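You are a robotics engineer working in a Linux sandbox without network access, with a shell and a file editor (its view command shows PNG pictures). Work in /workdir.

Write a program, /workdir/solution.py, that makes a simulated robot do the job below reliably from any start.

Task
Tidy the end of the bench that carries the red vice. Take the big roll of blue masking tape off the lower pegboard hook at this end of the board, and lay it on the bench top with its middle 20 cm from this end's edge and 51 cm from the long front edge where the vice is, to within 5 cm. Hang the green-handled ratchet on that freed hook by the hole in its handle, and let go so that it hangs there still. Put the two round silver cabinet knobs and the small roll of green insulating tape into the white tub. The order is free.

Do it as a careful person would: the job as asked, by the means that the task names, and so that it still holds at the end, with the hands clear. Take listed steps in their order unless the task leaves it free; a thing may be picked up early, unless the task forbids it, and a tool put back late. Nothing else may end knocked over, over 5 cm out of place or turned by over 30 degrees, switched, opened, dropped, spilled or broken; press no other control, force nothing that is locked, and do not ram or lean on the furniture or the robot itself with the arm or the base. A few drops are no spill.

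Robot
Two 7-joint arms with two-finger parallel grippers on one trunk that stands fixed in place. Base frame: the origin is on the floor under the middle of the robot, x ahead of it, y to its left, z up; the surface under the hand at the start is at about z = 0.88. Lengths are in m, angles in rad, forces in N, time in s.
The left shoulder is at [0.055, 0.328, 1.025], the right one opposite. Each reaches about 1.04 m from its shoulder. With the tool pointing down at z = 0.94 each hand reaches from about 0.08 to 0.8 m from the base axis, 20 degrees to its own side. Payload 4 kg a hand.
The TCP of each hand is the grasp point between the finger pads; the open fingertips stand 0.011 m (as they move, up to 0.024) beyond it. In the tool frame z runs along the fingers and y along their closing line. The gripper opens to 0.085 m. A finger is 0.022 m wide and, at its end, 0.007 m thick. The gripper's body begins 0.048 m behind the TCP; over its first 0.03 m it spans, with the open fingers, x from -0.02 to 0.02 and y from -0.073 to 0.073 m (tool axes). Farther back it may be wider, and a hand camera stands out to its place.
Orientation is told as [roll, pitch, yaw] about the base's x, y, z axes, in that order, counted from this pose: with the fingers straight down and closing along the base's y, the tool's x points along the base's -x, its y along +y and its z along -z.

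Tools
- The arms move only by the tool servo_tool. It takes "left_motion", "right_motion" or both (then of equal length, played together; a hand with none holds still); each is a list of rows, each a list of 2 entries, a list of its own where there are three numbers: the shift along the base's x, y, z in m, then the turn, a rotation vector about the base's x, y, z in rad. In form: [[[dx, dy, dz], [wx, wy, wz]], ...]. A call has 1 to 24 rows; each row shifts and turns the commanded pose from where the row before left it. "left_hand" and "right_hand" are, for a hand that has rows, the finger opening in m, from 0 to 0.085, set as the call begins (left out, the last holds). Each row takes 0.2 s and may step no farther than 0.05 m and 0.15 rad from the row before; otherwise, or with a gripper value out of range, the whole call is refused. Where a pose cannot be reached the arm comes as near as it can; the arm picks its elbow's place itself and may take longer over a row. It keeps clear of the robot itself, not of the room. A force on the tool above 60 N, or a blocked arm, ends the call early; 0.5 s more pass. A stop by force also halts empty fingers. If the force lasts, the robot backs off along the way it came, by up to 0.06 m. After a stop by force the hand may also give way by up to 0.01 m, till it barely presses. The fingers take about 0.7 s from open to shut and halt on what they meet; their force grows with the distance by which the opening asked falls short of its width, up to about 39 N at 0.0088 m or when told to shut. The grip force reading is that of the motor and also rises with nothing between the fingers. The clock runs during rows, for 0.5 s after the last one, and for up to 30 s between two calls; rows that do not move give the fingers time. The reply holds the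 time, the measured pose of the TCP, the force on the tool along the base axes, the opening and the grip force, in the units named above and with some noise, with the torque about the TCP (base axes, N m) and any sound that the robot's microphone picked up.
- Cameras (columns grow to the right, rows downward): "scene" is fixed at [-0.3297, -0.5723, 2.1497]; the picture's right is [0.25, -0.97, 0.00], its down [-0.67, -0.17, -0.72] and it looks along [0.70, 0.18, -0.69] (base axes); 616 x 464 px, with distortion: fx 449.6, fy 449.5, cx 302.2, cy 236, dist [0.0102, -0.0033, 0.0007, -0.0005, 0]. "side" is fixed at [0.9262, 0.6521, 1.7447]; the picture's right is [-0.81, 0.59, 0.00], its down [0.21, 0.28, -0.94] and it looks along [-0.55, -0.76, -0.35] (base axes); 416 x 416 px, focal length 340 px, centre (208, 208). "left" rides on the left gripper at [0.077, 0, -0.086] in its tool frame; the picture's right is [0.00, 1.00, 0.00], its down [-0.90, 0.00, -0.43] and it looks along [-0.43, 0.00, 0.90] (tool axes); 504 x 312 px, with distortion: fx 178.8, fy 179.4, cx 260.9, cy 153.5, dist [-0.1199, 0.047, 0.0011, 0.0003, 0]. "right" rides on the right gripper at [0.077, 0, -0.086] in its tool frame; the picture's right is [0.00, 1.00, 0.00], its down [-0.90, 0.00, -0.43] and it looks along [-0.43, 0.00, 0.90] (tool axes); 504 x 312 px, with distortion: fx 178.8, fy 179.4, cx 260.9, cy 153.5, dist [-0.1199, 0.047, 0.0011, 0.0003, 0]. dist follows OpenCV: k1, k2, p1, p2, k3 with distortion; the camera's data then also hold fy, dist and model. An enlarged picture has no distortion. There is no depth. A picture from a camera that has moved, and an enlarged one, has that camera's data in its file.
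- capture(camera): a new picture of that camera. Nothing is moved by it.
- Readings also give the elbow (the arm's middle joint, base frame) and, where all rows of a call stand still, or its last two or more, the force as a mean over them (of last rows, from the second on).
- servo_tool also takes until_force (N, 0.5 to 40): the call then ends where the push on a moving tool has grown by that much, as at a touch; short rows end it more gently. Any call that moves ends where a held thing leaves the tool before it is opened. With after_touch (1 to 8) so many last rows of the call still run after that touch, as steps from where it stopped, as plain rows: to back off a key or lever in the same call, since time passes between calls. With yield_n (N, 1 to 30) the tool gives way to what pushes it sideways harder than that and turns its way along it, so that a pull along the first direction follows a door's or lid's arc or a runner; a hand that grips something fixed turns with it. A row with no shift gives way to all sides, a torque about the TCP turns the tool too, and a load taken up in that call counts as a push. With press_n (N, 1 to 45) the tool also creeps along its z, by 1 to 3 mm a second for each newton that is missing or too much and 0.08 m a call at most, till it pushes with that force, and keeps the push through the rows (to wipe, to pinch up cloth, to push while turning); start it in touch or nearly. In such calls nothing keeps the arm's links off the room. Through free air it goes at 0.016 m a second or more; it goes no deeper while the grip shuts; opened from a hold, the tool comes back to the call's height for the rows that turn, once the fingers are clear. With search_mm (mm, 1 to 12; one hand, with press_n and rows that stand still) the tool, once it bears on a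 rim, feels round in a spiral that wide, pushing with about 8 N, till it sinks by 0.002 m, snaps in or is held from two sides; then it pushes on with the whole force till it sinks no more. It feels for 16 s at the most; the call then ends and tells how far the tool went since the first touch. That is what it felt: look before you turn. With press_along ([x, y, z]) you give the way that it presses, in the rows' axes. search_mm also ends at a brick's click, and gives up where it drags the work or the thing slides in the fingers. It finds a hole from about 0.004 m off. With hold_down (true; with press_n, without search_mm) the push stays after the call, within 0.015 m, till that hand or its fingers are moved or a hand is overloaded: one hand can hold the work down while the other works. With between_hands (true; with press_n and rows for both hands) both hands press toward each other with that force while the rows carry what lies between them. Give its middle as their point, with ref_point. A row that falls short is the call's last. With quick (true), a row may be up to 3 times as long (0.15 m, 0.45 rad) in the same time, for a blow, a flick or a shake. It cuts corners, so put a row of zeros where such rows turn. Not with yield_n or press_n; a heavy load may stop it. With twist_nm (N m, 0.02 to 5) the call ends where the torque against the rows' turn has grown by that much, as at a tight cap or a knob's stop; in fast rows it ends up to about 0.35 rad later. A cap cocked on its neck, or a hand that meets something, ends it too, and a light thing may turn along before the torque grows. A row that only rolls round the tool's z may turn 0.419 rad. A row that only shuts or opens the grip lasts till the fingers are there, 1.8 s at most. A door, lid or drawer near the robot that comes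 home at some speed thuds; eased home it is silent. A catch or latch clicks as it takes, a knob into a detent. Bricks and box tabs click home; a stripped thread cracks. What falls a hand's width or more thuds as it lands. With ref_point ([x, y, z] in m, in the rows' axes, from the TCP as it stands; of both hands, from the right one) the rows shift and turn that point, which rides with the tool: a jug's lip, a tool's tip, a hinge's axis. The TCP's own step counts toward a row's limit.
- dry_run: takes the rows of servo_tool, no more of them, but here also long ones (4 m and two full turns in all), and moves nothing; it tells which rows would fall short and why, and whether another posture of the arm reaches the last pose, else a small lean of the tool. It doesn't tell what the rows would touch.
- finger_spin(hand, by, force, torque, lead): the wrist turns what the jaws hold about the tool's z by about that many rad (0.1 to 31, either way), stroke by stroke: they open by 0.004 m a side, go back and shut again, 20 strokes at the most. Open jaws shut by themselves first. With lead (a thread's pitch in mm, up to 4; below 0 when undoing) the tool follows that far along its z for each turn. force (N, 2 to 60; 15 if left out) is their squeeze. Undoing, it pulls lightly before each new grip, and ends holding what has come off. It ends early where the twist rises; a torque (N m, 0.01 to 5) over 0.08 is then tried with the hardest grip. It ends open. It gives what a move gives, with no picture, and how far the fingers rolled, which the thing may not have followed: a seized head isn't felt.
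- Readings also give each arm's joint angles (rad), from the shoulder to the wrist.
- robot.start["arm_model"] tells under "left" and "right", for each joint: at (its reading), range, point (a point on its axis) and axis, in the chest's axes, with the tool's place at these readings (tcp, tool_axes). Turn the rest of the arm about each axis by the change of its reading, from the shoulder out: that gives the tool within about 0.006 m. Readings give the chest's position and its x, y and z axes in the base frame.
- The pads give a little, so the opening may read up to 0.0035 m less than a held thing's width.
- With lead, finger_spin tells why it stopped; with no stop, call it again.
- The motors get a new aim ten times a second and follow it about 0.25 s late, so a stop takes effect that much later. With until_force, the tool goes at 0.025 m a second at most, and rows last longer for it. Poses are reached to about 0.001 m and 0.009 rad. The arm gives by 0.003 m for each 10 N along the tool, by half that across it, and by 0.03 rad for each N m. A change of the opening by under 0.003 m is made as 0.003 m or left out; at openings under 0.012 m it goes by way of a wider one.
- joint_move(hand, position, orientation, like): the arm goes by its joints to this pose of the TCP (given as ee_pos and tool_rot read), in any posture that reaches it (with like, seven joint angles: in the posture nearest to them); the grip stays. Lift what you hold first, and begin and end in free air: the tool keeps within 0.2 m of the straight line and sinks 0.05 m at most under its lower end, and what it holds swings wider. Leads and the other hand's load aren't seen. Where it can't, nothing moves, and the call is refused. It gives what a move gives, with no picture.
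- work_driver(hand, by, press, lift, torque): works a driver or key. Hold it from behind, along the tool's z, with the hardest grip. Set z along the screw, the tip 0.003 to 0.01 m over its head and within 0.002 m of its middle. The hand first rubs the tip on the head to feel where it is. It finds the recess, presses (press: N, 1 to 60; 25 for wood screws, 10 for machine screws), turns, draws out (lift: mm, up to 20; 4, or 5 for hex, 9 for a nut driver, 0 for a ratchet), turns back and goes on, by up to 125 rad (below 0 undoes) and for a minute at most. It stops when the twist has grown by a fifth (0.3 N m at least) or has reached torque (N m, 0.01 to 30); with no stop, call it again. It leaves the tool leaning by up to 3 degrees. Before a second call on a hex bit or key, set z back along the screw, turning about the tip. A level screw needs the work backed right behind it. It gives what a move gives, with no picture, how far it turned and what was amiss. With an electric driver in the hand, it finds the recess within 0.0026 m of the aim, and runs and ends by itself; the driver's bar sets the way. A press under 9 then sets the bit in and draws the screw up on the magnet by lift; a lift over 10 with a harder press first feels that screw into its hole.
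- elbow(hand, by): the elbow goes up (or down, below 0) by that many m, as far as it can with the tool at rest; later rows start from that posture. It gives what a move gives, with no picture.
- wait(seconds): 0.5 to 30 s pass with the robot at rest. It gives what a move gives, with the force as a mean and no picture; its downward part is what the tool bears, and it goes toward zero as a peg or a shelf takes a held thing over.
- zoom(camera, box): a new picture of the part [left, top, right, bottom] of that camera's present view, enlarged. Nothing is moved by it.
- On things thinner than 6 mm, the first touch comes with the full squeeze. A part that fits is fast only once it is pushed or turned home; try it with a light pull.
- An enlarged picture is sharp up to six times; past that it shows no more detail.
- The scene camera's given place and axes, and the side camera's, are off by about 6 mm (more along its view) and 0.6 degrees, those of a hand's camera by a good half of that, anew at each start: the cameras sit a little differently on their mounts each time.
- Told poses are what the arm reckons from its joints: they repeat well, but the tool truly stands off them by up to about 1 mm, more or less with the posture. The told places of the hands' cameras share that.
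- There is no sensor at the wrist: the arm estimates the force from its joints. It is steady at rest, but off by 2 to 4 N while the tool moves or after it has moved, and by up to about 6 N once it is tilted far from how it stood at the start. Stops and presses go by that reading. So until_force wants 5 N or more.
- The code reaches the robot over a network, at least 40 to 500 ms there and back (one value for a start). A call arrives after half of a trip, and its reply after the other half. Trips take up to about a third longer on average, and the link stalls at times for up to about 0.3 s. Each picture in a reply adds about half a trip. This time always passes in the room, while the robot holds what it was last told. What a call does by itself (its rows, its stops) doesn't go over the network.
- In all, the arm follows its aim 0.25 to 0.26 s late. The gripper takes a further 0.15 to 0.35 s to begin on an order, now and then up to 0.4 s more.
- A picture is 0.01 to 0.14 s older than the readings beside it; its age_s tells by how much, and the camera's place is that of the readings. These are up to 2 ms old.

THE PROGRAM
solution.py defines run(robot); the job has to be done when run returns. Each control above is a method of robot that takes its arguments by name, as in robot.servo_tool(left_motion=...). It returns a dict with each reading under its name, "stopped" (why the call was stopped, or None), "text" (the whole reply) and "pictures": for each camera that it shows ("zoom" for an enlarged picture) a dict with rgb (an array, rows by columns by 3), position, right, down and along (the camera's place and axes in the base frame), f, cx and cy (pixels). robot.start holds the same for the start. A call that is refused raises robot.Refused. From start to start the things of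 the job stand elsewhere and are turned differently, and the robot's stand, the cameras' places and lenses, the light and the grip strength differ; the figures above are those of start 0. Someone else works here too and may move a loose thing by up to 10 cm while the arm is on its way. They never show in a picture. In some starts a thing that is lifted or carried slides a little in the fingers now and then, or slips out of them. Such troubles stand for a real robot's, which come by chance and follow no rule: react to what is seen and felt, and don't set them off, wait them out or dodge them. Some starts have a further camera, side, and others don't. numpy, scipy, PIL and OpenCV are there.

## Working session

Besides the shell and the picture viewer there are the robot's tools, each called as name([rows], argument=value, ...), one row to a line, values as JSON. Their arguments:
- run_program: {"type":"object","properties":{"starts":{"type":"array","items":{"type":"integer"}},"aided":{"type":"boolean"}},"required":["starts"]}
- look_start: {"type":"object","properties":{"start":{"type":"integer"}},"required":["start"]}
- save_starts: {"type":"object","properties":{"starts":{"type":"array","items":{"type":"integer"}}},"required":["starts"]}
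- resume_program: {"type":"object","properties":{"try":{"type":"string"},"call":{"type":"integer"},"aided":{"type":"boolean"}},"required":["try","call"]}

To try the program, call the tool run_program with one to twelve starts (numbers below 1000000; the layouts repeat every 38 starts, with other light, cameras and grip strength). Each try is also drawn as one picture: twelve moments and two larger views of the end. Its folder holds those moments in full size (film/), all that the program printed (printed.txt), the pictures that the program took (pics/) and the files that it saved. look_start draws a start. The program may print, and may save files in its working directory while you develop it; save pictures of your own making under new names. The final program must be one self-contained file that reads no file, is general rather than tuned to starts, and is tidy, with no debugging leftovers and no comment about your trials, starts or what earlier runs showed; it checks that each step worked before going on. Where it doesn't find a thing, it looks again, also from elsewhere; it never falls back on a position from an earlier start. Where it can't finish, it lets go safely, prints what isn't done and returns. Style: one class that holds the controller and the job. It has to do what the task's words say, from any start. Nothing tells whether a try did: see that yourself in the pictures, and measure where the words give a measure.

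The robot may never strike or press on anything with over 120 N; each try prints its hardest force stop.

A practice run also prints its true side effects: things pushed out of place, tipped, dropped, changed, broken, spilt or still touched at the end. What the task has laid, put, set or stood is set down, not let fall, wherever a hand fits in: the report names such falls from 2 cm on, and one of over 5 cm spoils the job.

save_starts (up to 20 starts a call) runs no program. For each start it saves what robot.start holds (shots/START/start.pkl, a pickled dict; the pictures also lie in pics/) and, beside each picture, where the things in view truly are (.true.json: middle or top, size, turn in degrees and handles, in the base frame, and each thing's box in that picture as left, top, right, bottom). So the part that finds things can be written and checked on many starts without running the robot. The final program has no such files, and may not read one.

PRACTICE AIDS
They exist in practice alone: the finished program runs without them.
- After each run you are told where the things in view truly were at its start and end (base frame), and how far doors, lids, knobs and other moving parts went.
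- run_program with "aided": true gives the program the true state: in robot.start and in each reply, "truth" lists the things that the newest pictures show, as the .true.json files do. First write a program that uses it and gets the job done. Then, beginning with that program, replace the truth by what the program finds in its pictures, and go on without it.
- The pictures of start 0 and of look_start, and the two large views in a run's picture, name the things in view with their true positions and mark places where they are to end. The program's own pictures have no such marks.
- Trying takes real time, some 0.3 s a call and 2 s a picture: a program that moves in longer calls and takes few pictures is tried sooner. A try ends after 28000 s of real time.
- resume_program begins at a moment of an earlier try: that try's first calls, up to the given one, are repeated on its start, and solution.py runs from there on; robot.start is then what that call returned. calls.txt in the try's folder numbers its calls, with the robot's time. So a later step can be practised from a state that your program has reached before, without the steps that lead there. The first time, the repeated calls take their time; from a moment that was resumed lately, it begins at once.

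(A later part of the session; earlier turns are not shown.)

```bash
cd /workdir && wc -l main.py dev.py && sed -n 1,420p main.py
```

```text
 1202 main.py
   80 dev.py
 1282 total
"""Tidies the end of the workbench with the right arm and its hand camera.

Poses are 4 x 4 matrices in the base frame. A thing's own frame lies in its underside. A solid is
(shape, low corner, high corner); its shape is 'box', or the axis 'x' or 'z' of a cylinder.
"""
import itertools
from collections import Counter

import cv2
import numpy as np
from numpy.linalg import inv, norm
from scipy.optimize import least_squares
from scipy.spatial.transform import Rotation

BENCH = 0.88
UP = np.array([0.0, 0.0, 1.0])
SHOULDER = np.array([0.055, -0.328, 1.025])
UPPER_ARM, FOREARM, WRIST = 0.421, 0.314, 0.31
PALM = [('box', (-0.02, -0.068, -0.095), (0.02, 0.068, -0.055)),
        ('box', (-0.054, -0.016, -0.122), (0.098, 0.016, -0.084)),
        ('box', (0.035, -0.046, -0.165), (0.077, 0.046, -0.137)),
        ('z', (-0.045, -0.045, -0.36), (0.045, 0.045, -0.085))]
TO_BOARD = -np.pi / 2
EYE_HEIGHT = 0.39
TRIES = 9
ROUNDS = 24
COUNTS = {'tub': 1, 'ratchet': 1, 'roll': 1, 'tape': 1, 'knob': 2}

# Where the camera surveys the bench from: x, y, how far aside of that it looks, and the hand's heading.
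STATIONS = [(0.46, -0.40, 0, 0, 1.0), (0.46, -0.22, 0, 0, TO_BOARD), (0.30, -0.22, 0, 0, TO_BOARD),
            (0.30, -0.40, 0, 0, TO_BOARD), (0.30, -0.58, 0, -0.06, TO_BOARD),
            (0.44, -0.57, 0.02, -0.07, TO_BOARD), (0.56, -0.55, 0.06, -0.08, TO_BOARD),
            (0.60, -0.40, 0.06, 0, TO_BOARD), (0.61, -0.22, 0.07, 0, TO_BOARD), (0.46, -0.40, 0, 0, TO_BOARD)]
MORE_STATIONS = [(0.54, -0.30, 0.1, -0.06, 0), (0.62, -0.12, 0.15, -0.15, -0.6), (0.44, -0.12, 0, -0.1, -0.8),
                 (0.24, -0.30, 0, 0, -0.8), (0.26, -0.54, 0, -0.16, -1.2), (0.42, -0.54, 0.05, -0.2, -1.2),
                 (0.56, -0.56, 0.2, -0.12, -0.6)]

# Measured from the corner where the bench top's end edge meets its front edge.
ROLL_GOAL = np.array([0.20, -0.51, 0.0])
ROLL_AREA = np.array([0.20, -0.672, 0.71])
PRONG_AREA = np.array([0.202, -0.615, 0.767])
PRONG_SLOPE = np.radians(65.8)
FURNITURE = [
    ('box', (0.080, -0.172, 0.000), (0.200, 0.000, 0.015)),    # vice: foot, body, jaws, screw
    ('box', (0.105, -0.170, 0.000), (0.175, -0.065, 0.080)),
    ('box', (0.085, -0.068, 0.050), (0.195, 0.005, 0.140)),
    ('box', (0.060, 0.000, 0.010), (0.220, 0.140, 0.090)),
    ('box', (0.495, -0.390, 0.000), (0.645, -0.250, 0.055)),   # grinder: foot, switch, rest, post, shield
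    ('box', (0.550, -0.250, 0.010), (0.590, -0.232, 0.045)),
    ('box', (0.400, -0.240, 0.089), (0.460, -0.204, 0.106)),
    ('box', (0.422, -0.230, 0.055), (0.438, -0.212, 0.100)),
    ('box', (0.393, -0.275, 0.190), (0.467, -0.242, 0.225)),
    ('x', (0.407, -0.415, 0.030), (0.453, -0.225, 0.220)),     # its near wheel, motor, far wheel
    ('x', (0.453, -0.382, 0.063), (0.687, -0.258, 0.187)),
    ('x', (0.680, -0.440, 0.005), (0.740, -0.200, 0.245)),
    ('box', (-0.100, -0.800, 0.000), (1.000, -0.700, 1.200)),  # wall and pegboard
]

SOLIDS = {
    'tape': [('z', (-0.031, -0.031, 0), (0.031, 0.031, 0.019))],
    'roll': [('z', (-0.056, -0.056, 0), (0.056, 0.056, 0.025))],
    'knob': [('z', (-0.016, -0.016, 0), (0.016, 0.016, 0.012)),
             ('z', (-0.011, -0.011, 0.012), (0.011, 0.011, 0.025))],
    'fallen knob': [('z', (-0.016, -0.016, 0), (0.016, 0.016, 0.03))],
    'tub': [('box', (-0.069, -0.055, 0), (0.069, 0.055, 0.05))],
    'ratchet': [('box', (-0.1, -0.0145, 0), (0.004, 0.0145, 0.022)),
                ('box', (0.004, -0.007, 0.005), (0.067, 0.007, 0.017)),
                ('z', (0.0665, -0.0165, 0), (0.0995, 0.0165, 0.032))],
}
# The tub as a hand inside it meets it, and the discs (offset, radius) that a thing and the fingers take up there.
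TUB_WALLS = [('box', (-0.12, -0.11, -0.1), (-0.062, 0.11, 0.05)), ('box', (0.062, -0.11, -0.1), (0.12, 0.11, 0.05)),
             ('box', (-0.12, -0.11, -0.1), (0.12, -0.052, 0.05)), ('box', (-0.12, 0.052, -0.1), (0.12, 0.11, 0.05))]
TUB_FLOOR = 0.003
TUB_SPOTS = 0.005 * (np.arange(-8, 9)[:, None] + 1j * np.arange(-6, 7)).ravel()
FOOTPRINTS = {'tape': ((0, 0.031), (0.038, 0.011)), 'knob': ((0, 0.016), (0.0215, 0.011), (-0.0215, 0.011))}
RELEASE_HEIGHTS = (0, 0.006, 0.012)

# How things look: (cue, height, weight, outline, sizes). Outlines are 'band' (inner and outer
# radius), 'bar' (two ends and half width), 'rim' (half sides, outside, and thickness), and for
# edges 'circle' (centre and radius), 'sides' (two ends and half width) and 'frame' (half sides).
LOOKS = {
    'tape': [('green', 0.019, 1.0, 'band', (0.020, 0.030)),
             ('green', 0.019, -0.7, 'band', (0.012, 0.0195)),
             ('green', 0.019, -0.3, 'band', (0.032, 0.036))],
    'roll': [('blue', 0.025, 1.0, 'band', (0.041, 0.056)),
             ('blue', 0.025, -0.6, 'band', (0.033, 0.041)),
             ('blue', 0.025, -0.4, 'band', (0.056, 0.064))],
    'knob': [('grey', 0.012, 0.3, 'band', (0, 0.015)),
             ('grey', 0.006, -0.2, 'band', (0.019, 0.024)),
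             ('edge', 0.025, 0.45, 'circle', (0, 0.008)),
             ('edge', 0.007, 0.45, 'circle', (0, 0.0158))],
    'fallen knob': [('parallax', 0, 0.6, 'band', (0, 0.017)),
                    ('parallax', 0, -0.5, 'band', (0.025, 0.031)),
                    ('grey', 0.025, 0.25, 'band', (0, 0.01)),
                    ('shade', 0.012, 0.25, 'band', (0, 0.016)),
                    ('shade', 0.006, -0.15, 'band', (0.019, 0.024)),
                    ('edge', 0.014, 0.4, 'circle', (0, 0.0158))],
    'tub': [('pale', 0.05, 0.7, 'rim', (0.066, 0.055, 0.008)),
            ('pale', 0.05, -0.5, 'rim', (0.076, 0.062, 0.007)),
            ('edge', 0.05, 0.4, 'frame', (0.069, 0.055)),
            ('edge', 0.05, 0.2, 'frame', (0.062, 0.052))],
    'ratchet': [('green', 0.0195, 0.25, 'bar', (-0.098, -0.083, 0.012)),
                ('green', 0.0195, 0.35, 'bar', (-0.0215, 0.0035, 0.0105)),
                ('green', 0.0195, -0.3, 'bar', (-0.0825, -0.0215, 0.02)),
                ('dark', 0.0195, 0.3, 'bar', (-0.0825, -0.0215, 0.013)),
                ('edge', 0.011, 0.3, 'circle', (0.083, 0.0163)),
                ('edge', 0.011, 0.2, 'sides', (0.006, 0.06, 0.007))],
}
RADIUS = {'tape': 0.036, 'roll': 0.064, 'knob': 0.025, 'fallen knob': 0.032, 'tub': 0.096, 'ratchet': 0.105}
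SYMMETRY = {'tub': np.pi, 'ratchet': 2 * np.pi}
CLOSE_MATCH = {'tape': 0.45, 'roll': 0.45, 'knob': 0.45, 'fallen knob': 0.25, 'tub': 0.55, 'ratchet': 0.6}
MATCH = {'tape': 0.5, 'roll': 0.5, 'knob': 0.58, 'fallen knob': 0.62, 'tub': 0.8, 'ratchet': 0.78}

# Half outlines: the prongs' upturned tips from their tops down, and the ratchet's handle from its hole.
PRONG_GAP = 0.0223
PRONG_STROKES = [[(0.0087, -0.017, 0), (0.0087, -0.0008, 0), (0.0112, 0, 0), (0.0136, -0.0008, 0),
                  (0.0136, -0.017, 0)]]
HANDLE_STROKES = [[(0, 0.01, 0.009), (0.0041, 0.01, 0.0086), (0.0077, 0.0097, 0.0076), (0.0107, 0.009, 0.0061),
                   (0.0128, 0.008, 0.0043), (0.014, 0.0065, 0.0024), (0.0145, 0.003, 0), (0.0145, -0.01, 0)]]

# Finger openings: on the way in, the least and most while holding, and on letting go.
OPENINGS = {'tape': (0.030, 0.009, 0.023, 0.026), 'roll': (0.042, 0.012, 0.026, 0.036),
            'knob': (0.041, 0.026, 0.036, 0.037), 'fallen knob': (0.050, 0.020, 0.036, 0.037),
            'ratchet': (0.040, 0.009, 0.021, 0.038)}


def sort_of(kind):
    """A fallen knob looks different, but counts as a knob."""
    return kind.split()[-1]


def unit(vector):
    return np.asarray(vector) / norm(vector, axis=-1, keepdims=True)


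def ramp(value, start, end):
    return np.clip((value - start) / (end - start), 0, 1)


def wrap(angle):
    return (angle + np.pi) % (2 * np.pi) - np.pi


def pose(position=(0, 0, 0), turn=(0, 0, 0)):
    result = np.eye(4)
    result[:3, :3], result[:3, 3] = cv2.Rodrigues(np.array(turn, float))[0], position
    return result


def tool_pose(position, heading, lean=0.0, bank=0.0):
    """The hand with its camera toward heading and its fingers leaning that way from straight down."""
    result = pose(position)
    result[:3, :3] = Rotation.from_euler('ZXY', (heading, bank, -lean)).as_matrix() * (1, -1, -1)
    return result


# The ratchet is hung with the hand leaning over its head, so that the camera sees the hole.
HANGING_HOLD = tool_pose((0.042, 0, 0.026), np.pi, np.radians(55))
HOLE = pose((-0.0875, 0, 0.011))
AIMS = ((0, 0), (-0.0025, 0), (0.0025, 0), (-0.005, 0), (0.005, 0), (0, 0.0025), (0, -0.0025))
BEND = 0.0155   # the hole comes to rest this far down the prong's tip, its axis rising by the slope below
HANGING_SLOPE = np.radians(45)


def backed(tool, distance):
    return tool @ pose((0, 0, -distance))


def apply(frame, points):
    return np.asarray(points) @ np.swapaxes(frame[..., :3, :3], -1, -2) + frame[..., None, :3, 3]


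def turn_between(start, end):
    return Rotation.from_matrix(end[:3, :3] @ start[:3, :3].T).as_rotvec()


def bearing(position):
    return np.arctan2(position[1] - SHOULDER[1], position[0] - SHOULDER[0])


def tool_angles(tool):
    """Heading, lean and bank; the heading is counted so that it never passes the wrist's stop."""
    heading, bank, lean = Rotation.from_matrix(tool[:3, :3] * (1, -1, -1)).as_euler('ZXY')
    ahead = bearing(backed(tool, WRIST)[:3, 3])
    return np.array([ahead + wrap(heading - ahead), -lean, bank])


def way(*stops, step=0.045):
    """Poses a servo row apart that lead through the stops."""
    poses = []
    for start, end in zip(stops, stops[1:]):
        a, b = (np.r_[stop[:3, 3], tool_angles(stop)] for stop in (start, end))
        rows = 1 + int(max(norm((b - a)[:3]) / step, abs(b - a)[3:].sum() / 0.14))
        poses += [tool_pose(p[:3], *p[3:]) for p in np.linspace(a, b, rows + 1)[1:]]
    return poses


def skin(solids, spacing):
    """Points all over the solids' surfaces, and their middles."""
    clouds = []
    for shape, low, high in solids:
        half = np.subtract(high, low) / 2
        points = np.array(list(itertools.product(
            *(np.linspace(-1, 1, 2 + int(2 * abs(h) / spacing)) for h in half))))
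        points = points[abs(points).max(1) == 1]
        if shape != 'box':
            across = np.arange(3) != 'xyz'.index(shape)
            square = points[:, across]
            points[:, across] *= (abs(square).max(1) / (norm(square, axis=1) + 1e-9))[:, None]
        clouds.append(low + half * (1 + np.vstack([points, np.zeros(3)])))
    return np.vstack(clouds)


def distance(points, solid):
    """Signed distance of each point from the solid."""
    shape, low, high = solid
    half = np.subtract(high, low, dtype=np.float32) / 2
    x, y, z = (abs(points[..., i] - (low[i] + half[i])) for i in range(3))
    if shape == 'x':
        beyond = x - half[0], np.hypot(y, z) - half[1]
    elif shape == 'z':
        beyond = np.hypot(x, y) - half[0], z - half[2]
    else:
        beyond = x - half[0], y - half[1], z - half[2]
    return np.sqrt(sum(np.maximum(b, 0) ** 2 for b in beyond)) + np.minimum(np.max(beyond, axis=0), 0)


def fingertip(opening):
    return np.interp(opening, (0.016, 0.05, 0.085), (0.024, 0.020, 0.011))


def fingers(opening):
    """The solids of both fingers in the tool's frame."""
    tip, pad = fingertip(opening), opening / 2
    parts = [(0.011, pad, pad + 0.0075, tip - 0.006, tip),
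             (0.011, pad, pad + 0.014, tip - 0.042, tip - 0.006),
             (0.020, pad, pad + 0.031, -0.06, tip - 0.043)]
    return [('box', (-x, side * inner, back), (x, side * outer, front))
            for x, inner, outer, back, front in parts for side in (-1, 1)]


def body(opening, held=None, grain=1.0):
    """Points of the hand and its load, in the tool's frame."""
    load = [apply(inv(held[1]), skin(SOLIDS[held[0]], 0.012 * grain))] if held else []
    return np.vstack([skin(fingers(opening)[:4], 0.012 * grain), skin(fingers(opening)[4:], 0.021 * grain),
                      skin(PALM, 0.032 * grain), *load])


def gaps(tools, points, obstacles):
    """The room between the points, carried to each pose, and each obstacle (pose, solid)."""
    points = points.astype(np.float32)
    return np.array([distance(apply((inv(frame) @ tools).astype(np.float32), points), solid).min(-1)
                     for frame, solid in obstacles]).T


def crowding(room):
    return np.exp(-np.maximum(room, -0.02) / 0.004) + 2 * ramp(room, 0.0015, -0.0015)


def ways_out(tool, kind):
    """(two shifts, cost) of the ways to leave a place: along the fingers, upward, or first along the ratchet."""
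    back, level = -tool[:3, 2], np.cross(tool[:3, 1], UP)
    slides = [((side * level + 0.003 * UP, side * level + 0.1 * UP), 0.4) for side in (-0.05, 0.05)]
    plain = [((0.05 * back, 0.1 * back), 0), ((0.05 * UP, 0.1 * UP), 0.05), ((0.035 * back, 0.07 * back), 0.5)]
    return plain + slides if kind == 'ratchet' else plain


def elbow_up(tool):
    """The highest place of the elbow for this pose of the tool, and that of the wrist."""
    wrist = backed(tool, WRIST)[:3, 3]
    span, along = norm(wrist - SHOULDER), unit(wrist - SHOULDER)
    cos = np.clip((UPPER_ARM ** 2 + span ** 2 - FOREARM ** 2) / (2 * UPPER_ARM * span), -1, 1)
    return SHOULDER + UPPER_ARM * (along * cos + unit(UP - along * along[2]) * np.sqrt(1 - cos ** 2)), wrist


def reachable(tool, slack=0.0):
    elbow, wrist = elbow_up(tool)
    return (0.245 - slack < norm(wrist - SHOULDER) < 0.712 + slack
            and unit(wrist - elbow) @ tool[:3, 2] > np.cos(1.93 + 6 * slack)
            and abs(tool_angles(tool)[0] - bearing(wrist)) < 2.5 + 20 * slack)


def project(view, points):
    local = (np.asarray(points) - view['camera'][:3, 3]) @ view['camera'][:3, :3]
    return view['centre'] + view['f'] * local[..., :2] / np.maximum(local[..., 2:], 1e-3)


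def sample(view, image, points, outside=0.0):
    pixels = project(view, points).astype(np.float32)
    return cv2.remap(image, pixels[..., 0], pixels[..., 1], cv2.INTER_LINEAR, borderValue=(outside,) * 4)


def cue(colour, name, cell):
    """How well each cell of a map of log colours shows the cue.

    Edges carry twice their direction; parallax gives a value and its square, for their spread between views."""
    r, g, b = np.moveaxis(colour, -1, 0)
    if name == 'green':
        return ramp(g - (r + b) / 2, 0.13, 0.28) * ramp(g - r, -0.15, 0)
    if name == 'blue':
        return ramp(b - np.maximum(r, g), 0, 0.3)
    if name == 'parallax':
        detail = b - cv2.GaussianBlur(b, (0, 0), 0.008 / cell)
        return detail + 1j * detail ** 2
    if name == 'shade':
        return ramp(cv2.GaussianBlur(g, (0, 0), 0.02 / cell) - g, 0.03, 0.25)
    if name == 'edge':
        slope = (cv2.Sobel(colour, cv2.CV_32F, 1, 0) + 1j * cv2.Sobel(colour, cv2.CV_32F, 0, 1)) / 8
        return (slope ** 2).sum(2) / ((abs(slope) ** 2).sum(2) + 0.6 * cell)
    neutral = ramp(r - b, 0.7, 0.45) * ramp(g - r, 0.1, 0)
    return neutral * {'grey': ramp(g - r, -0.5, -0.35), 'dark': ramp(g, 4.35, 3.95),
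                      'pale': ramp(g, 3.7, 4.3)}[name]


def template(outline, sizes, u, v, cell):
    """The outline's weight at the places u, v of the thing's frame."""
    def inside(depth):
        return ramp(depth, -cell / 2, cell / 2)

    def line(offset):
        return np.exp(-0.5 * (offset / max(0.0008, 0.6 * cell)) ** 2)

    a, b, c = (*sizes, 0)[:3]
    if outline == 'band':
        return inside(np.minimum(np.hypot(u, v) - a, b - np.hypot(u, v)))
    if outline == 'bar':
        return inside(np.minimum(u - a, b - u)) * inside(c - abs(v))
    if outline == 'rim':
        depth = np.minimum(a - abs(u), b - abs(v))
        return inside(np.minimum(depth, c - depth))
    if outline == 'circle':
        return line(np.hypot(u - a, v) - b) * np.exp(2j * np.arctan2(v, u - a))
    if outline == 'sides':
        return -line(abs(v) - c) * inside(np.minimum(u - a, b - u))
    return line(abs(u) - a) * inside(b - abs(v)) - line(abs(v) - b) * inside(a - abs(u))


class BenchJob:
    """The controller and the job. A step that goes wrong raises RuntimeError and is taken up anew."""

    def __init__(self, robot):
        self.robot = robot
        self.reading = robot.start
        self.aim = self.tool()
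        self.opening = self.reading['right_opening']
        self.lens = robot.start['pictures']['right']
        self.lens_pose = inv(self.aim) @ self.camera_pose(self.lens)
        self.mount = np.eye(4)      # the camera's true pose in its told one
        self.cast = np.zeros(3)     # its colour cast
        self.corner = None          # of the bench top
        self.things = []            # (kind, pose) of what lies on the bench
        self.in_tub = []            # (kind, pose in the tub's frame)
        self.held = None            # (kind, the tool's pose in the thing's frame)
        self.failed = []            # poses of the tool at which a pick or a put went wrong
        self.tub_drawn = False
        self.roll_down = False
        self.tip = None             # the frame of the prong's tip that the ratchet goes on
        self.hung = None            # the ratchet's pose on the hook

    # ---------------------------------------------------------------- motion

    def tool(self):
        result = pose(self.reading['right_ee_pos'])
        result[:3, :3] = Rotation.from_euler('xyz', self.reading['right_tool_rot']).as_matrix() * (-1, 1, -1)
        return result

    def follow(self, poses, opening=None, touch=None):
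        """Servos through the poses; tells whether a touch of that many newtons ended the way."""
        options = {} if touch is None else {'until_force': touch}
        if opening is not None:
            self.opening = options['right_hand'] = float(opening)
        for first in range(0, len(poses), 24):
            part = [self.aim] + poses[first:first + 24]
            rows = [[(b - a)[:3, 3].tolist(), turn_between(a, b).tolist()] for a, b in zip(part, part[1:])]
            self.reading = self.robot.servo_tool(right_motion=rows, **options)
            stopped = self.reading['stopped']
            short = norm((self.tool() - part[-1])[:3, 3]) > 0.012 or norm(turn_between(self.tool(), part[-1])) > 0.06
            self.aim = self.tool() if stopped or short else part[-1]
            if self.held and (self.reading['right_opening'] < 0.004 or 'left the tool' in (stopped or '')):
                kind, self.held = self.held[0], None
                raise RuntimeError(f'the {kind} slipped from the fingers')
            if (stopped or short) and touch is None:
                raise RuntimeError(f'the arm was stopped: {stopped}' if stopped else 'the arm fell short')
            if stopped or short:
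                return True
        return False

    def move(self, *stops, step=0.045, opening=None, touch=None):
        return self.follow(way(self.aim, *stops, step=step), opening, touch)

    def set_fingers(self, opening):
        self.follow([self.aim], opening)
        return self.reading['right_opening']

    def travel(self, target, opening=None):
        """Goes to the pose through free air, as low over the bench as its things allow."""
        def lifted(tool, height, slant):
            rise = max(0, height - tool[2, 3])
            steep = slant and tool[2, 2] < -0.8
            return backed(tool, -rise / tool[2, 2]) if steep else pose(rise * UP) @ tool

        def routes():
            for height, slant in itertools.product(np.arange(BENCH + 0.1, BENCH + 0.33, 0.04), (True, False)):
                first, last = lifted(self.aim, height, slant), lifted(target, height, slant)
                yield [first, last, target]
                (x0, y0), (x1, y1) = first[:2, 3], last[:2, 3]
                for x, y in ((x0, y1), (x1, y0), (0.42, y0), (0.42, y1)):
                    yield [first, tool_pose((x, y, height), *(tool_angles(first) + tool_angles(last)) / 2), last, target]

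        points, obstacles = body(self.opening if opening is None else opening, self.held), self.obstacles()
        wanted = min(0.025, 0.9 * gaps(np.array([self.aim, target]), points, obstacles).min())
        best = (np.inf, None)
        for stops in routes():
            poses = way(self.aim, *stops, step=0.02)
            flaw = 0.005 * sum(not reachable(p, 0.01) for p in poses)
            if flaw < best[0]:
                flaw += max(0, wanted - gaps(np.array(poses), points, obstacles).min())
                best = min(best, (flaw, stops), key=lambda route: route[0])
            if flaw == 0:
                break
```

```bash
cd /workdir && sed -n 420,820p main.py
```

```text
                break
        self.move(*best[1], opening=opening)
        sag = elbow_up(self.aim)[0][2] - self.reading['right_elbow'][2]
        if sag > 0.05:
            self.reading = self.robot.elbow(hand='right', by=float(sag))

    def unwind(self):
        """Brings the arm into its elbow-up posture, high over the middle of the work."""
        home = tool_pose((0.42, -0.38, BENCH + 0.28), TO_BOARD)
        if self.corner is not None:
            self.travel(home)
        ahead = float(bearing(home[:3, 3]))
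        self.reading = self.robot.joint_move(
            hand='right', position=home[:3, 3].tolist(),
            orientation=Rotation.from_matrix(home[:3, :3] * (-1, 1, -1)).as_euler('xyz').tolist(),
            like=[ahead, 0.2, 0, 1.4, 0, 1.6, TO_BOARD - ahead])
        self.aim = self.tool()

    # ---------------------------------------------------------------- sight

    @staticmethod
    def camera_pose(picture):
        result = np.eye(4)
        result[:3] = np.column_stack([picture[key] for key in ('right', 'down', 'along', 'position')])
        return result

    def look(self, target, zoom):
        """An enlarged picture of the hand's camera around the target."""
        lens = self.lens
        local = apply(inv(self.tool() @ self.lens_pose @ self.mount), [target])
        matrix = np.array([[lens['f'], 0, lens['cx']], [0, lens['fy'], lens['cy']], [0, 0, 1.0]])
        pixel = cv2.projectPoints(local, np.zeros(3), np.zeros(3), matrix, np.array(lens['dist'], float))[0]
        size = np.array(lens['rgb'].shape[1::-1])
        half = size // (2 * zoom)
        middle = np.clip(pixel.ravel(), half, size - half).astype(int)
        box = np.r_[middle - half, middle + half].astype(int).tolist()
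        picture = self.robot.zoom(camera='right', box=box)['pictures']['zoom']
        cover = [(self.tool(), solid) for solid in fingers(self.reading['right_opening'])]
        if self.held:
            cover += [(self.tool() @ inv(self.held[1]), solid) for solid in SOLIDS[self.held[0]]]
        return self.view_of(picture, cover)

    def view_of(self, picture, cover):
        told = self.camera_pose(picture)
        return {'rgb': picture['rgb'], 'f': picture['f'], 'centre': np.array([picture['cx'], picture['cy']]),
                'told': told, 'camera': told @ self.mount, 'cover': cover}

    def colours(self, view, blur=0.7):
        smooth = cv2.GaussianBlur(view['rgb'].astype(np.float32), (0, 0), blur)
        return (np.log(smooth + 6) - self.cast).astype(np.float32)

    def uncovered(self, view):
        """One where neither the hand, its load nor the furniture stands in the picture."""
        mask = np.ones(view['rgb'].shape[:2], np.float32)
        for frame, solid in view['cover'] + [(pose(self.corner), solid) for solid in FURNITURE[:-1]]:
            points = apply(frame, skin([solid], 0.03))
            points = points[apply(inv(view['camera']), points)[:, 2] > 0.02]
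            if len(points) > 2:
                cv2.fillConvexPoly(mask, cv2.convexHull(project(view, points).astype(np.int32)), 0)
        return cv2.erode(mask, np.ones((7, 7)))

    def match(self, views, kind, frame, span, cell, angles=(0.0,), count=1):
        """The best (score, pose) pairs of a thing lying in the frame's xy plane, within span of its origin."""
        margin = int(np.ceil(RADIUS[kind] / cell))
        nx, ny = (int(np.ceil(s / cell)) + margin for s in np.broadcast_to(span, 2))
        x, y = np.meshgrid(np.arange(-nx, nx + 1) * cell, np.arange(-ny, ny + 1) * cell)
        maps = {layer[:2]: [0, 0] for layer in LOOKS[kind]}
        for view in views:
            pixel = norm(view['camera'][:3, 3] - frame[:3, 3]) / view['f']
            colours, mask = self.colours(view, max(0.7, 0.35 * cell / pixel)), self.uncovered(view)
            for (name, height), sums in maps.items():
                points = apply(frame, np.dstack([x, y, np.full_like(x, height)]))
                facing = (unit(points - view['camera'][:3, 3]) @ frame[:3, 2]) ** 12
                weight = facing * cv2.erode(sample(view, mask, points), np.ones((3, 3)))
                sums[0] += weight * cue(sample(view, colours, points), name, cell)
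                sums[1] += weight

        def correlate(image, kernel):
            full = cv2.filter2D(image.astype(np.float32), -1, kernel.astype(np.float32))
            return full[margin:-margin, margin:-margin]

        near = np.s_[ny - margin:ny + margin + 1, nx - margin:nx + margin + 1]
        scores = []
        for angle in angles:
            spun = (x[near] + 1j * y[near]) * np.exp(-1j * angle)
            scores.append(0)
            for name, height, share, outline, sizes in LOOKS[kind]:
                total, weight = maps[name, height]
                mean, kernel = total / (weight + 1e-4), template(outline, sizes, spun.real, spun.imag, cell)
                if name == 'edge':
                    kernel = kernel * np.exp(2j * angle)
                elif name == 'parallax':
                    mean = ramp(np.sqrt(abs(mean.imag - mean.real ** 2)), 0.04, 0.12)
                fit = correlate(mean.real, kernel.real) + (name == 'edge' and correlate(mean.imag, kernel.imag))
                seen = correlate(weight / (weight + 1e-4), abs(kernel))
                scores[-1] += share * fit / np.maximum(seen, 0.6 * abs(kernel).sum())
        best, which = np.max(scores, axis=0), np.argmax(scores, axis=0)
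        x, y = x[margin:-margin, margin:-margin], y[margin:-margin, margin:-margin]
        found = []
        for _ in range(count):
            at = np.unravel_index(best.argmax(), best.shape)
            found.append((best[at], frame @ pose((x[at], y[at], 0), angles[which[at]] * UP)))
            best[np.hypot(x - x[at], y - y[at]) < 0.028] = -1
        return found

    def refine(self, views, kind, guess, span=0.012):
        """The score and the exact pose of a thing that lies about at the guess."""
        if kind not in SYMMETRY:
            return self.match(views, kind, guess, span, 0.001)[0]
        guess = self.match(views, kind, guess, span, 0.002, np.arange(-3, 4) * 0.04)[0][1]
        return self.match(views, kind, guess, 0.002, 0.001, np.arange(-2, 3) * 0.012)[0]

    @staticmethod
    def trace(views, frame, strokes, span):
        """Shifts the frame until its strokes, and their mirror images, lie on edges.

        The span is across, upward and in depth as seen. Gives the edges' strength and the shifted frame."""
        lines = [np.linspace(a, b, 2 + int(norm(np.subtract(b, a)) / 0.0008)) * (side, 1, 1)
                 for stroke in strokes for a, b in zip(stroke, stroke[1:]) for side in (-1, 1)]
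        starts, ends = np.vstack([line[:-1] for line in lines]), np.vstack([line[1:] for line in lines])
        ray = unit(frame[:3, 3] - np.mean([view['camera'][:3, 3] for view in views], axis=0))
        basis = np.array([frame[:3, 0], unit(np.cross(ray, frame[:3, 0])), 2.5 * ray])
        span = np.divide(span, (1, 1, 2.5))
        for step, blur in ((0.0007, 2.0), (0.00025, 1.2), (0.0001, 1.0)):
            shifts = np.array(list(itertools.product(*(np.arange(-s, s + step / 2, step) for s in span)))) @ basis
            strength = 0
            for view in views:
                smooth = cv2.GaussianBlur(view['rgb'].astype(np.float32), (0, 0), blur)
                along = unit(project(view, apply(frame, ends)) - project(view, apply(frame, starts)))
                points = apply(frame, (starts + ends) / 2) + shifts[:, None]
                across = sum(weight[:, None] * sample(view, cv2.Sobel(smooth, cv2.CV_32F, *order) / 8, points)
                             for weight, order in ((along[:, 1], (1, 0)), (-along[:, 0], (0, 1))))
                strength = strength + np.log1p(np.minimum(norm(across, axis=-1), 30) / 2).mean(1) / len(views)
            frame, span = pose(shifts[strength.argmax()]) @ frame, (1.5 * step, 1.5 * step, 2.5 * step)
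        return strength.max(), frame

    def station(self, eye, target, heading=TO_BOARD):
        """The tool's pose that shows the target from eye, in the part of the picture that is free of the hand."""
        along = pose(turn=-heading * UP)[:3, :3] @ unit(np.subtract(target, eye))
        lean, bank = np.arcsin(along[0]) + 0.14, np.arctan2(along[1], -along[2])
        return tool_pose(eye, heading, lean, bank) @ pose(-self.lens_pose[:3, 3])

    def calibrate(self, views):
        """Finds how the camera sits on its mount, and its colour cast, from the wood of the bench top."""
        def on_bench(view, pixels, mount):
            camera = view['told'] @ mount
            rays = np.c_[(pixels - view['centre']) / view['f'], np.ones(len(pixels))] @ camera[:3, :3].T
            return camera[:2, 3] + rays[:, :2] * (BENCH - camera[2, 3]) / rays[:, 2:]

        def mismatch(error):
            mount = pose(error[:3], error[3:])
            return np.concatenate([(on_bench(a, p, mount) - on_bench(b, q, mount)).ravel()
                                   for a, p, b, q in pairs])

        sift, matcher = cv2.SIFT_create(600, contrastThreshold=0.008), cv2.BFMatcher(crossCheck=True)
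        features, pairs = [], []
        for view in views:
            keys, codes = sift.detectAndCompute(cv2.GaussianBlur(view['rgb'][..., 0], (0, 0), 0.8), None)
            if len(keys) > 5:
                features.append((view, np.array([key.pt for key in keys]), codes))
        for (a, p, a_codes), (b, q, b_codes) in itertools.combinations(features, 2):
            i, j = np.array([(m.queryIdx, m.trainIdx) for m in matcher.match(a_codes, b_codes)]).T
            near = norm(on_bench(a, p[i], self.mount) - on_bench(b, q[j], self.mount), axis=1) < 0.025
            if near.sum() > 5:
                pairs.append((a, p[i[near]], b, q[j[near]]))
        if len(pairs) < len(views):
            raise RuntimeError('the bench top is not seen well enough')
        error = np.zeros(6)
        for scale in (0.004, 0.0015, 0.0007):
            error = least_squares(mismatch, error, loss='cauchy', f_scale=scale, x_scale=0.003).x
        self.mount = pose(error[:3], error[3:])
        for view in views:
            view['camera'] = view['told'] @ self.mount
        pixels = np.log(np.vstack([view['rgb'][::4, ::4].reshape(-1, 3) for view in views]) + 6.0)
        warmth = pixels[:, 0] - pixels[:, 2]
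        wood = pixels[(warmth > np.median(warmth)) & (pixels[:, 0] > np.median(pixels[:, 0]))]
        self.cast = np.median(wood - wood[:, :1], axis=0) - (0, -0.36, -0.82)

    def find_corner(self, views):
        """The bench top's corner, from the lines where its wood ends."""
        x, y = np.meshgrid(np.arange(0, 0.9, 0.002), np.arange(-0.65, 0.05, 0.002))
        points = np.dstack([x, y, np.full_like(x, BENCH)])
        maps = np.array([sample(view, self.colours(view), points, np.nan) for view in views])
        seen = np.isfinite(maps).sum(0)
        mean = np.nansum(maps, axis=0) / np.maximum(seen, 1)

        def edge(woodiness, seen):
            profile = np.percentile(woodiness, 75, axis=0)
            profile = np.maximum(profile, profile.max() - 1)
            covered = seen.mean(0) > 0.5
            rise = np.convolve((profile[3:] - profile[:-3]) * (covered[3:] & covered[:-3]), (1, 1, 1), 'same')
            if rise.max() < 0.3:
                raise RuntimeError("the bench's edges are not found")
            return rise.argmax()

        end = edge((mean @ (2, 0, -1))[25:240, :230], seen[25:240, :230, 0] > 0)
        beside_vice = np.s_[:150:-1, end + 105:]
        front = edge((mean @ (1, 0, -1))[beside_vice].T, seen[beside_vice][..., 0].T > 0)
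        return np.array([x[0, end] + 0.003, y[-1 - front, 0] - 0.003, BENCH])

    def find_things(self, views, kinds):
        """Notes what lies on the bench. A thing known to be put away has to be seen there more surely."""
        middle, span = pose(self.corner + (0.342, -0.35, 0)), (0.33, 0.34)
        turn = sum(np.arctan2(tub[1, 0], tub[0, 0]) for tub in self.places('tub'))
        self.things = []
        for kind in kinds:
            sort = sort_of(kind)
            angles = turn + np.arange(0, SYMMETRY.get(kind, 0.01), 0.1) - np.pi / 2
            cell, count = (0.002, 10) if sort == 'knob' else (0.004, 2)
            rough = self.match(views, kind, middle, span, cell, angles, count)
            fits = [self.refine(views, kind, place, 0.006) for _, place in rough
                    if not any(self.overlap(kind, place, *thing) for thing in self.things)]
            for score, place in sorted(fits, key=lambda fit: -fit[0]):
                if any(self.overlap(kind, place, *thing) for thing in self.things):
                    continue
                if score > MATCH[kind] + 0.1 and not self.missing(sort):
                    self.forget(sort)
                if score > MATCH[kind] and self.missing(sort):
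                    self.things.append((kind, place))

    def forget(self, kind):
        """Gives up the belief that one thing of this kind is put away."""
        if kind == 'ratchet':
            self.hung = None
        elif self.stowed(kind):
            del self.in_tub[[other for other, _ in self.in_tub].index(kind)]

    def search_tub(self):
        """Notes where the tub stands and what it holds, looking from further places while something is missing."""
        tub, views = self.the('tub'), []
        for x, y in ((0, 0), (-0.08, 0.1), (0.04, 0.13), (-0.12, -0.06)):
            stations = [self.station(tub[:3, 3] + (x - back, y, EYE_HEIGHT), tub[:3, 3], heading)
                        for back in np.arange(0, 0.4, 0.03) for heading in (TO_BOARD, -0.8, 0)]
            self.travel(next(filter(reachable, stations), stations[-1]))
            views.append(self.look(tub[:3, 3], 3))
            score, seen = self.refine(views, 'tub', tub)
            if score < MATCH['tub']:
                raise RuntimeError('the tub is not where it was seen before')
            tub[:], self.in_tub = seen, []
            for kind, span in (('tape', (0.034, 0.024)), ('knob', (0.048, 0.038)), ('fallen knob', (0.048, 0.038))):
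                for score, place in self.match(views, kind, tub @ pose(TUB_FLOOR * UP), span, 0.001, count=4):
                    spot = inv(tub) @ place
                    new = not any(self.overlap(kind, spot, *thing) for thing in self.in_tub)
                    if new and score > MATCH[kind] and self.missing(sort_of(kind)):
                        self.in_tub.append((sort_of(kind), spot))
            if not any(map(self.missing, FOOTPRINTS)):
                return

    @staticmethod
    def overlap(kind, place, other, other_place):
        """Whether a find is only a part of another thing, or of what the tub holds."""
        local = apply(inv(other_place) @ place, [(0, 0, 0.008)])
        if other == 'tub':
            return (abs(local[0, :2]) < (0.075, 0.061)).all()
        return min(distance(local, solid)[0] for solid in SOLIDS[other]) < 0.008

    def look_around(self, stations):
        """Pictures of the bench from those of the stations where the hand and its load have room."""
        views = []
        for x, y, dx, dy, heading in stations:
            target = (x + dx, y + dy, BENCH)
            tool = self.station((x, y, BENCH + EYE_HEIGHT), target, heading)
            if self.corner is None:
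                self.move(tool)
            elif gaps(tool[None], body(self.opening, self.held), self.obstacles()).min() > 0.015:
                self.travel(tool)
            else:
                continue
            views.append(self.look(target, 2))
        return views

    def survey(self):
        """Looks over this end of the bench, and again from elsewhere if something is missing."""
        views = []
        for stations, kinds in ((STATIONS, COUNTS), (MORE_STATIONS, [*COUNTS, 'fallen knob'])):
            views += self.look_around(stations)
            if self.corner is None:
                self.calibrate(views)
                self.corner = self.find_corner(views)
            self.find_things(views, kinds)
            if self.places('tub') and any(map(self.missing, FOOTPRINTS)):
                self.search_tub()
            if not any(self.missing(kind) for kind in COUNTS if kind != 'roll' or self.roll_down):
                return

    # ---------------------------------------------------------------- planning

    def places(self, kind):
        return [place for other, place in self.things if sort_of(other) == kind]

    def stowed(self, kind):
        return [other for other, _ in self.in_tub].count(kind)

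    def holding(self, kind):
        return self.held is not None and self.held[0] == kind

    def missing(self, kind):
        put_away = self.hung is not None if kind == 'ratchet' else self.stowed(kind)
        return len(self.places(kind)) + self.holding(kind) + put_away < COUNTS[kind]

    def the(self, kind):
        if not self.places(kind):
            raise RuntimeError(f'the {kind} is not found')
        return self.places(kind)[0]

    def obstacles(self, but=None, inside=False):
        """(pose, solid) of the furniture and of all known things, but for the one at this pose.

        The tub is one block, unless the hand is to go inside it."""
        things = self.things + ([] if self.hung is None else [('ratchet', self.hung)])
        things += [(kind, self.the('tub') @ spot) for kind, spot in self.in_tub if inside]
        solids = SOLIDS | {'tub': TUB_WALLS} if inside else SOLIDS
        return ([(pose(self.corner), solid) for solid in FURNITURE]
                + [(place, solid) for kind, place in things if place is not but for solid in solids[kind]])

    @staticmethod
    def holds(kind):
        """The ways to hold a thing, as poses of the tool in its frame."""
        leans, width, grips = {
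            'tape': ((0, 0.2, -0.2, 0.35, -0.35, 0.6, -0.6), 0.017, [(0, 0.022, 0.005, 0), (0, -0.022, 0.005, 0)]),
            'roll': ((0.3, 0), 0.018, [(0, 0.047, 0.005, 0), (0, -0.047, 0.005, 0)]),
            'knob': ((0, 0.2, -0.2, 0.4, -0.4), 0.032, [(0, 0, 0.0025, 0)]),
            'ratchet': ((0, 0.3, -0.3, 0.55, 0.8), 0.016, [(0.0275, 0, 0.0035, 0), (0.0275, 0, 0.0035, np.pi)]),
        }[kind]
        return [pose((x, y, max(z, 0.015 * abs(lean) * (kind == 'tape'))), heading * UP)
                @ backed(tool_pose((0.01 * np.sin(lean), 0, 0.011 * abs(np.sin(lean))), 0, lean), fingertip(width))
                for lean in leans for x, y, z, heading in grips]

    @staticmethod
    def turned(place, count=24):
        return [place @ pose(turn=angle * UP) for angle in np.arange(count) * 2 * np.pi / count]

    def rank(self, options, hold, opening, load, obstacles, keep=12):
        """(cost, place, way out) for the best of the options (place, cost) that the hand and its load have room at.

        Ever fewer of them are checked ever more finely."""
        places, costs = zip(*options)
        hand = opening, (load, hold) if load else None
        tools = np.array(places) @ hold
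        near = [(frame, solid) for frame, solid in obstacles
                if distance(apply(inv(frame), tools[:, :3, 3]), solid).min() < 0.3]
        twist = wrap(np.arctan2(tools[:, 1, 0], tools[:, 0, 0]) - bearing(tools[:, :3, 3].T)) + 0.8
        costs = costs + 0.02 * twist ** 2 + 0.6 * (1 + tools[:, 2, 2])
        for failed in self.failed:
            costs += 2 * (norm((tools - failed)[:, :3, 3], axis=1) < 0.015) * (tools[:, :3, 0] @ failed[:3, 0] > 0.9)
        order = np.argsort(costs + crowding(gaps(tools, body(*hand), near)).sum(1))
        ways = ((0, i, out, extra) for i in order if reachable(tools[i])
                for out, extra in ways_out(tools[i], load) if reachable(pose(out[1]) @ tools[i], 0.008))
        plans = list(itertools.islice(ways, 320))
        for grain, steps in ((1, 4), (0.35, 10)):
            points, checked = body(*hand, grain), []
            for _, i, out, extra in plans:
                shifts = *np.linspace(0, out[0], steps), *np.linspace(*out, steps)[1:]
                room = gaps(np.array([pose(shift) for shift in shifts]) @ tools[i], points, near).min(0)
                if room.min() > -0.005:
                    checked.append((costs[i] + extra + crowding(room).sum(), i, out, extra))
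            plans = sorted(checked, key=lambda plan: plan[0])[:keep]
        return [(cost, places[i], out) for cost, i, out, _ in plans]

    def overhang(self, tub):
        """How closely the furniture hangs over each spot of the tub."""
        columns = [[(spot.real, spot.imag, z) for z in np.arange(0.05, 0.25, 0.01)] for spot in TUB_SPOTS]
        room = np.min([distance(apply(tub, columns) - self.corner, solid).min(1) for solid in FURNITURE], axis=0)
        return np.minimum(3, np.exp((0.015 - room) / 0.012))

    def open_side(self):
        """Where the tub stands under the furniture: a frame inside it that faces the wall to draw it out by."""
        if self.tub_drawn or not self.places('tub') or len(self.in_tub) == 3:
            return None
        tub = self.the('tub')
        best = (self.overhang(tub).mean() - 0.4, None)
        for side, inset in zip(self.turned(tub, 4), (0.037, 0.027) * 2):
            drawn = pose(0.04 * side[:3, 0]) @ tub
            room = gaps(drawn[None], skin(SOLIDS['tub'], 0.008), self.obstacles(tub)).min()
            option = (self.overhang(drawn).mean() + 0.2 * crowding(room), side @ pose((inset, 0, 0.015)))
            best = min(best, option, key=lambda choice: choice[0])
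        return best[1]

    def tub_places(self, kind):
        """(pose, cost) of good spots in the tub; the cost tells how badly what is still to come then fits in."""
        def costs_of(thing, filled):
            offsets, radii = np.transpose(FOOTPRINTS[thing])
            discs = TUB_SPOTS[:, None, None] + np.exp(1j * np.arange(12) * np.pi / 6)[:, None] * offsets
            rooms = [0.062 - abs(discs.real), 0.052 - abs(discs.imag)]
            rooms += [abs(discs - spot) - FOOTPRINTS[other][0][1] for other, spot in filled]
            return overhung + sum(crowding((room - radii).min(-1)) for room in rooms).min(1)

        def choices(things, filled, count):
            """(own cost, cost of the things after it, spot) for the first thing."""
            costs = costs_of(things[0], filled)
            for i in np.argsort(costs)[:count]:
                later = choices(things[1:], filled + [(things[0], TUB_SPOTS[i])], 16) if things[1:] else []
                yield costs[i], min((own + rest for own, rest, _ in later), default=0), TUB_SPOTS[i]

        tub = self.the('tub')
        overhung = self.overhang(tub)
        coming = Counter({thing: COUNTS[thing] - self.stowed(thing) for thing in FOOTPRINTS}) - Counter([kind])
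        filled = [(other, complex(*spot[:2, 3])) for other, spot in self.in_tub]
        best = sorted(choices([kind, *coming.elements()], filled, 120), key=lambda choice: sum(choice[:2]))[:30]
        return [(tub @ pose((spot.real, spot.imag, TUB_FLOOR + height)), later + 30 * height)
                for _, later, spot in best for height in RELEASE_HEIGHTS]
```

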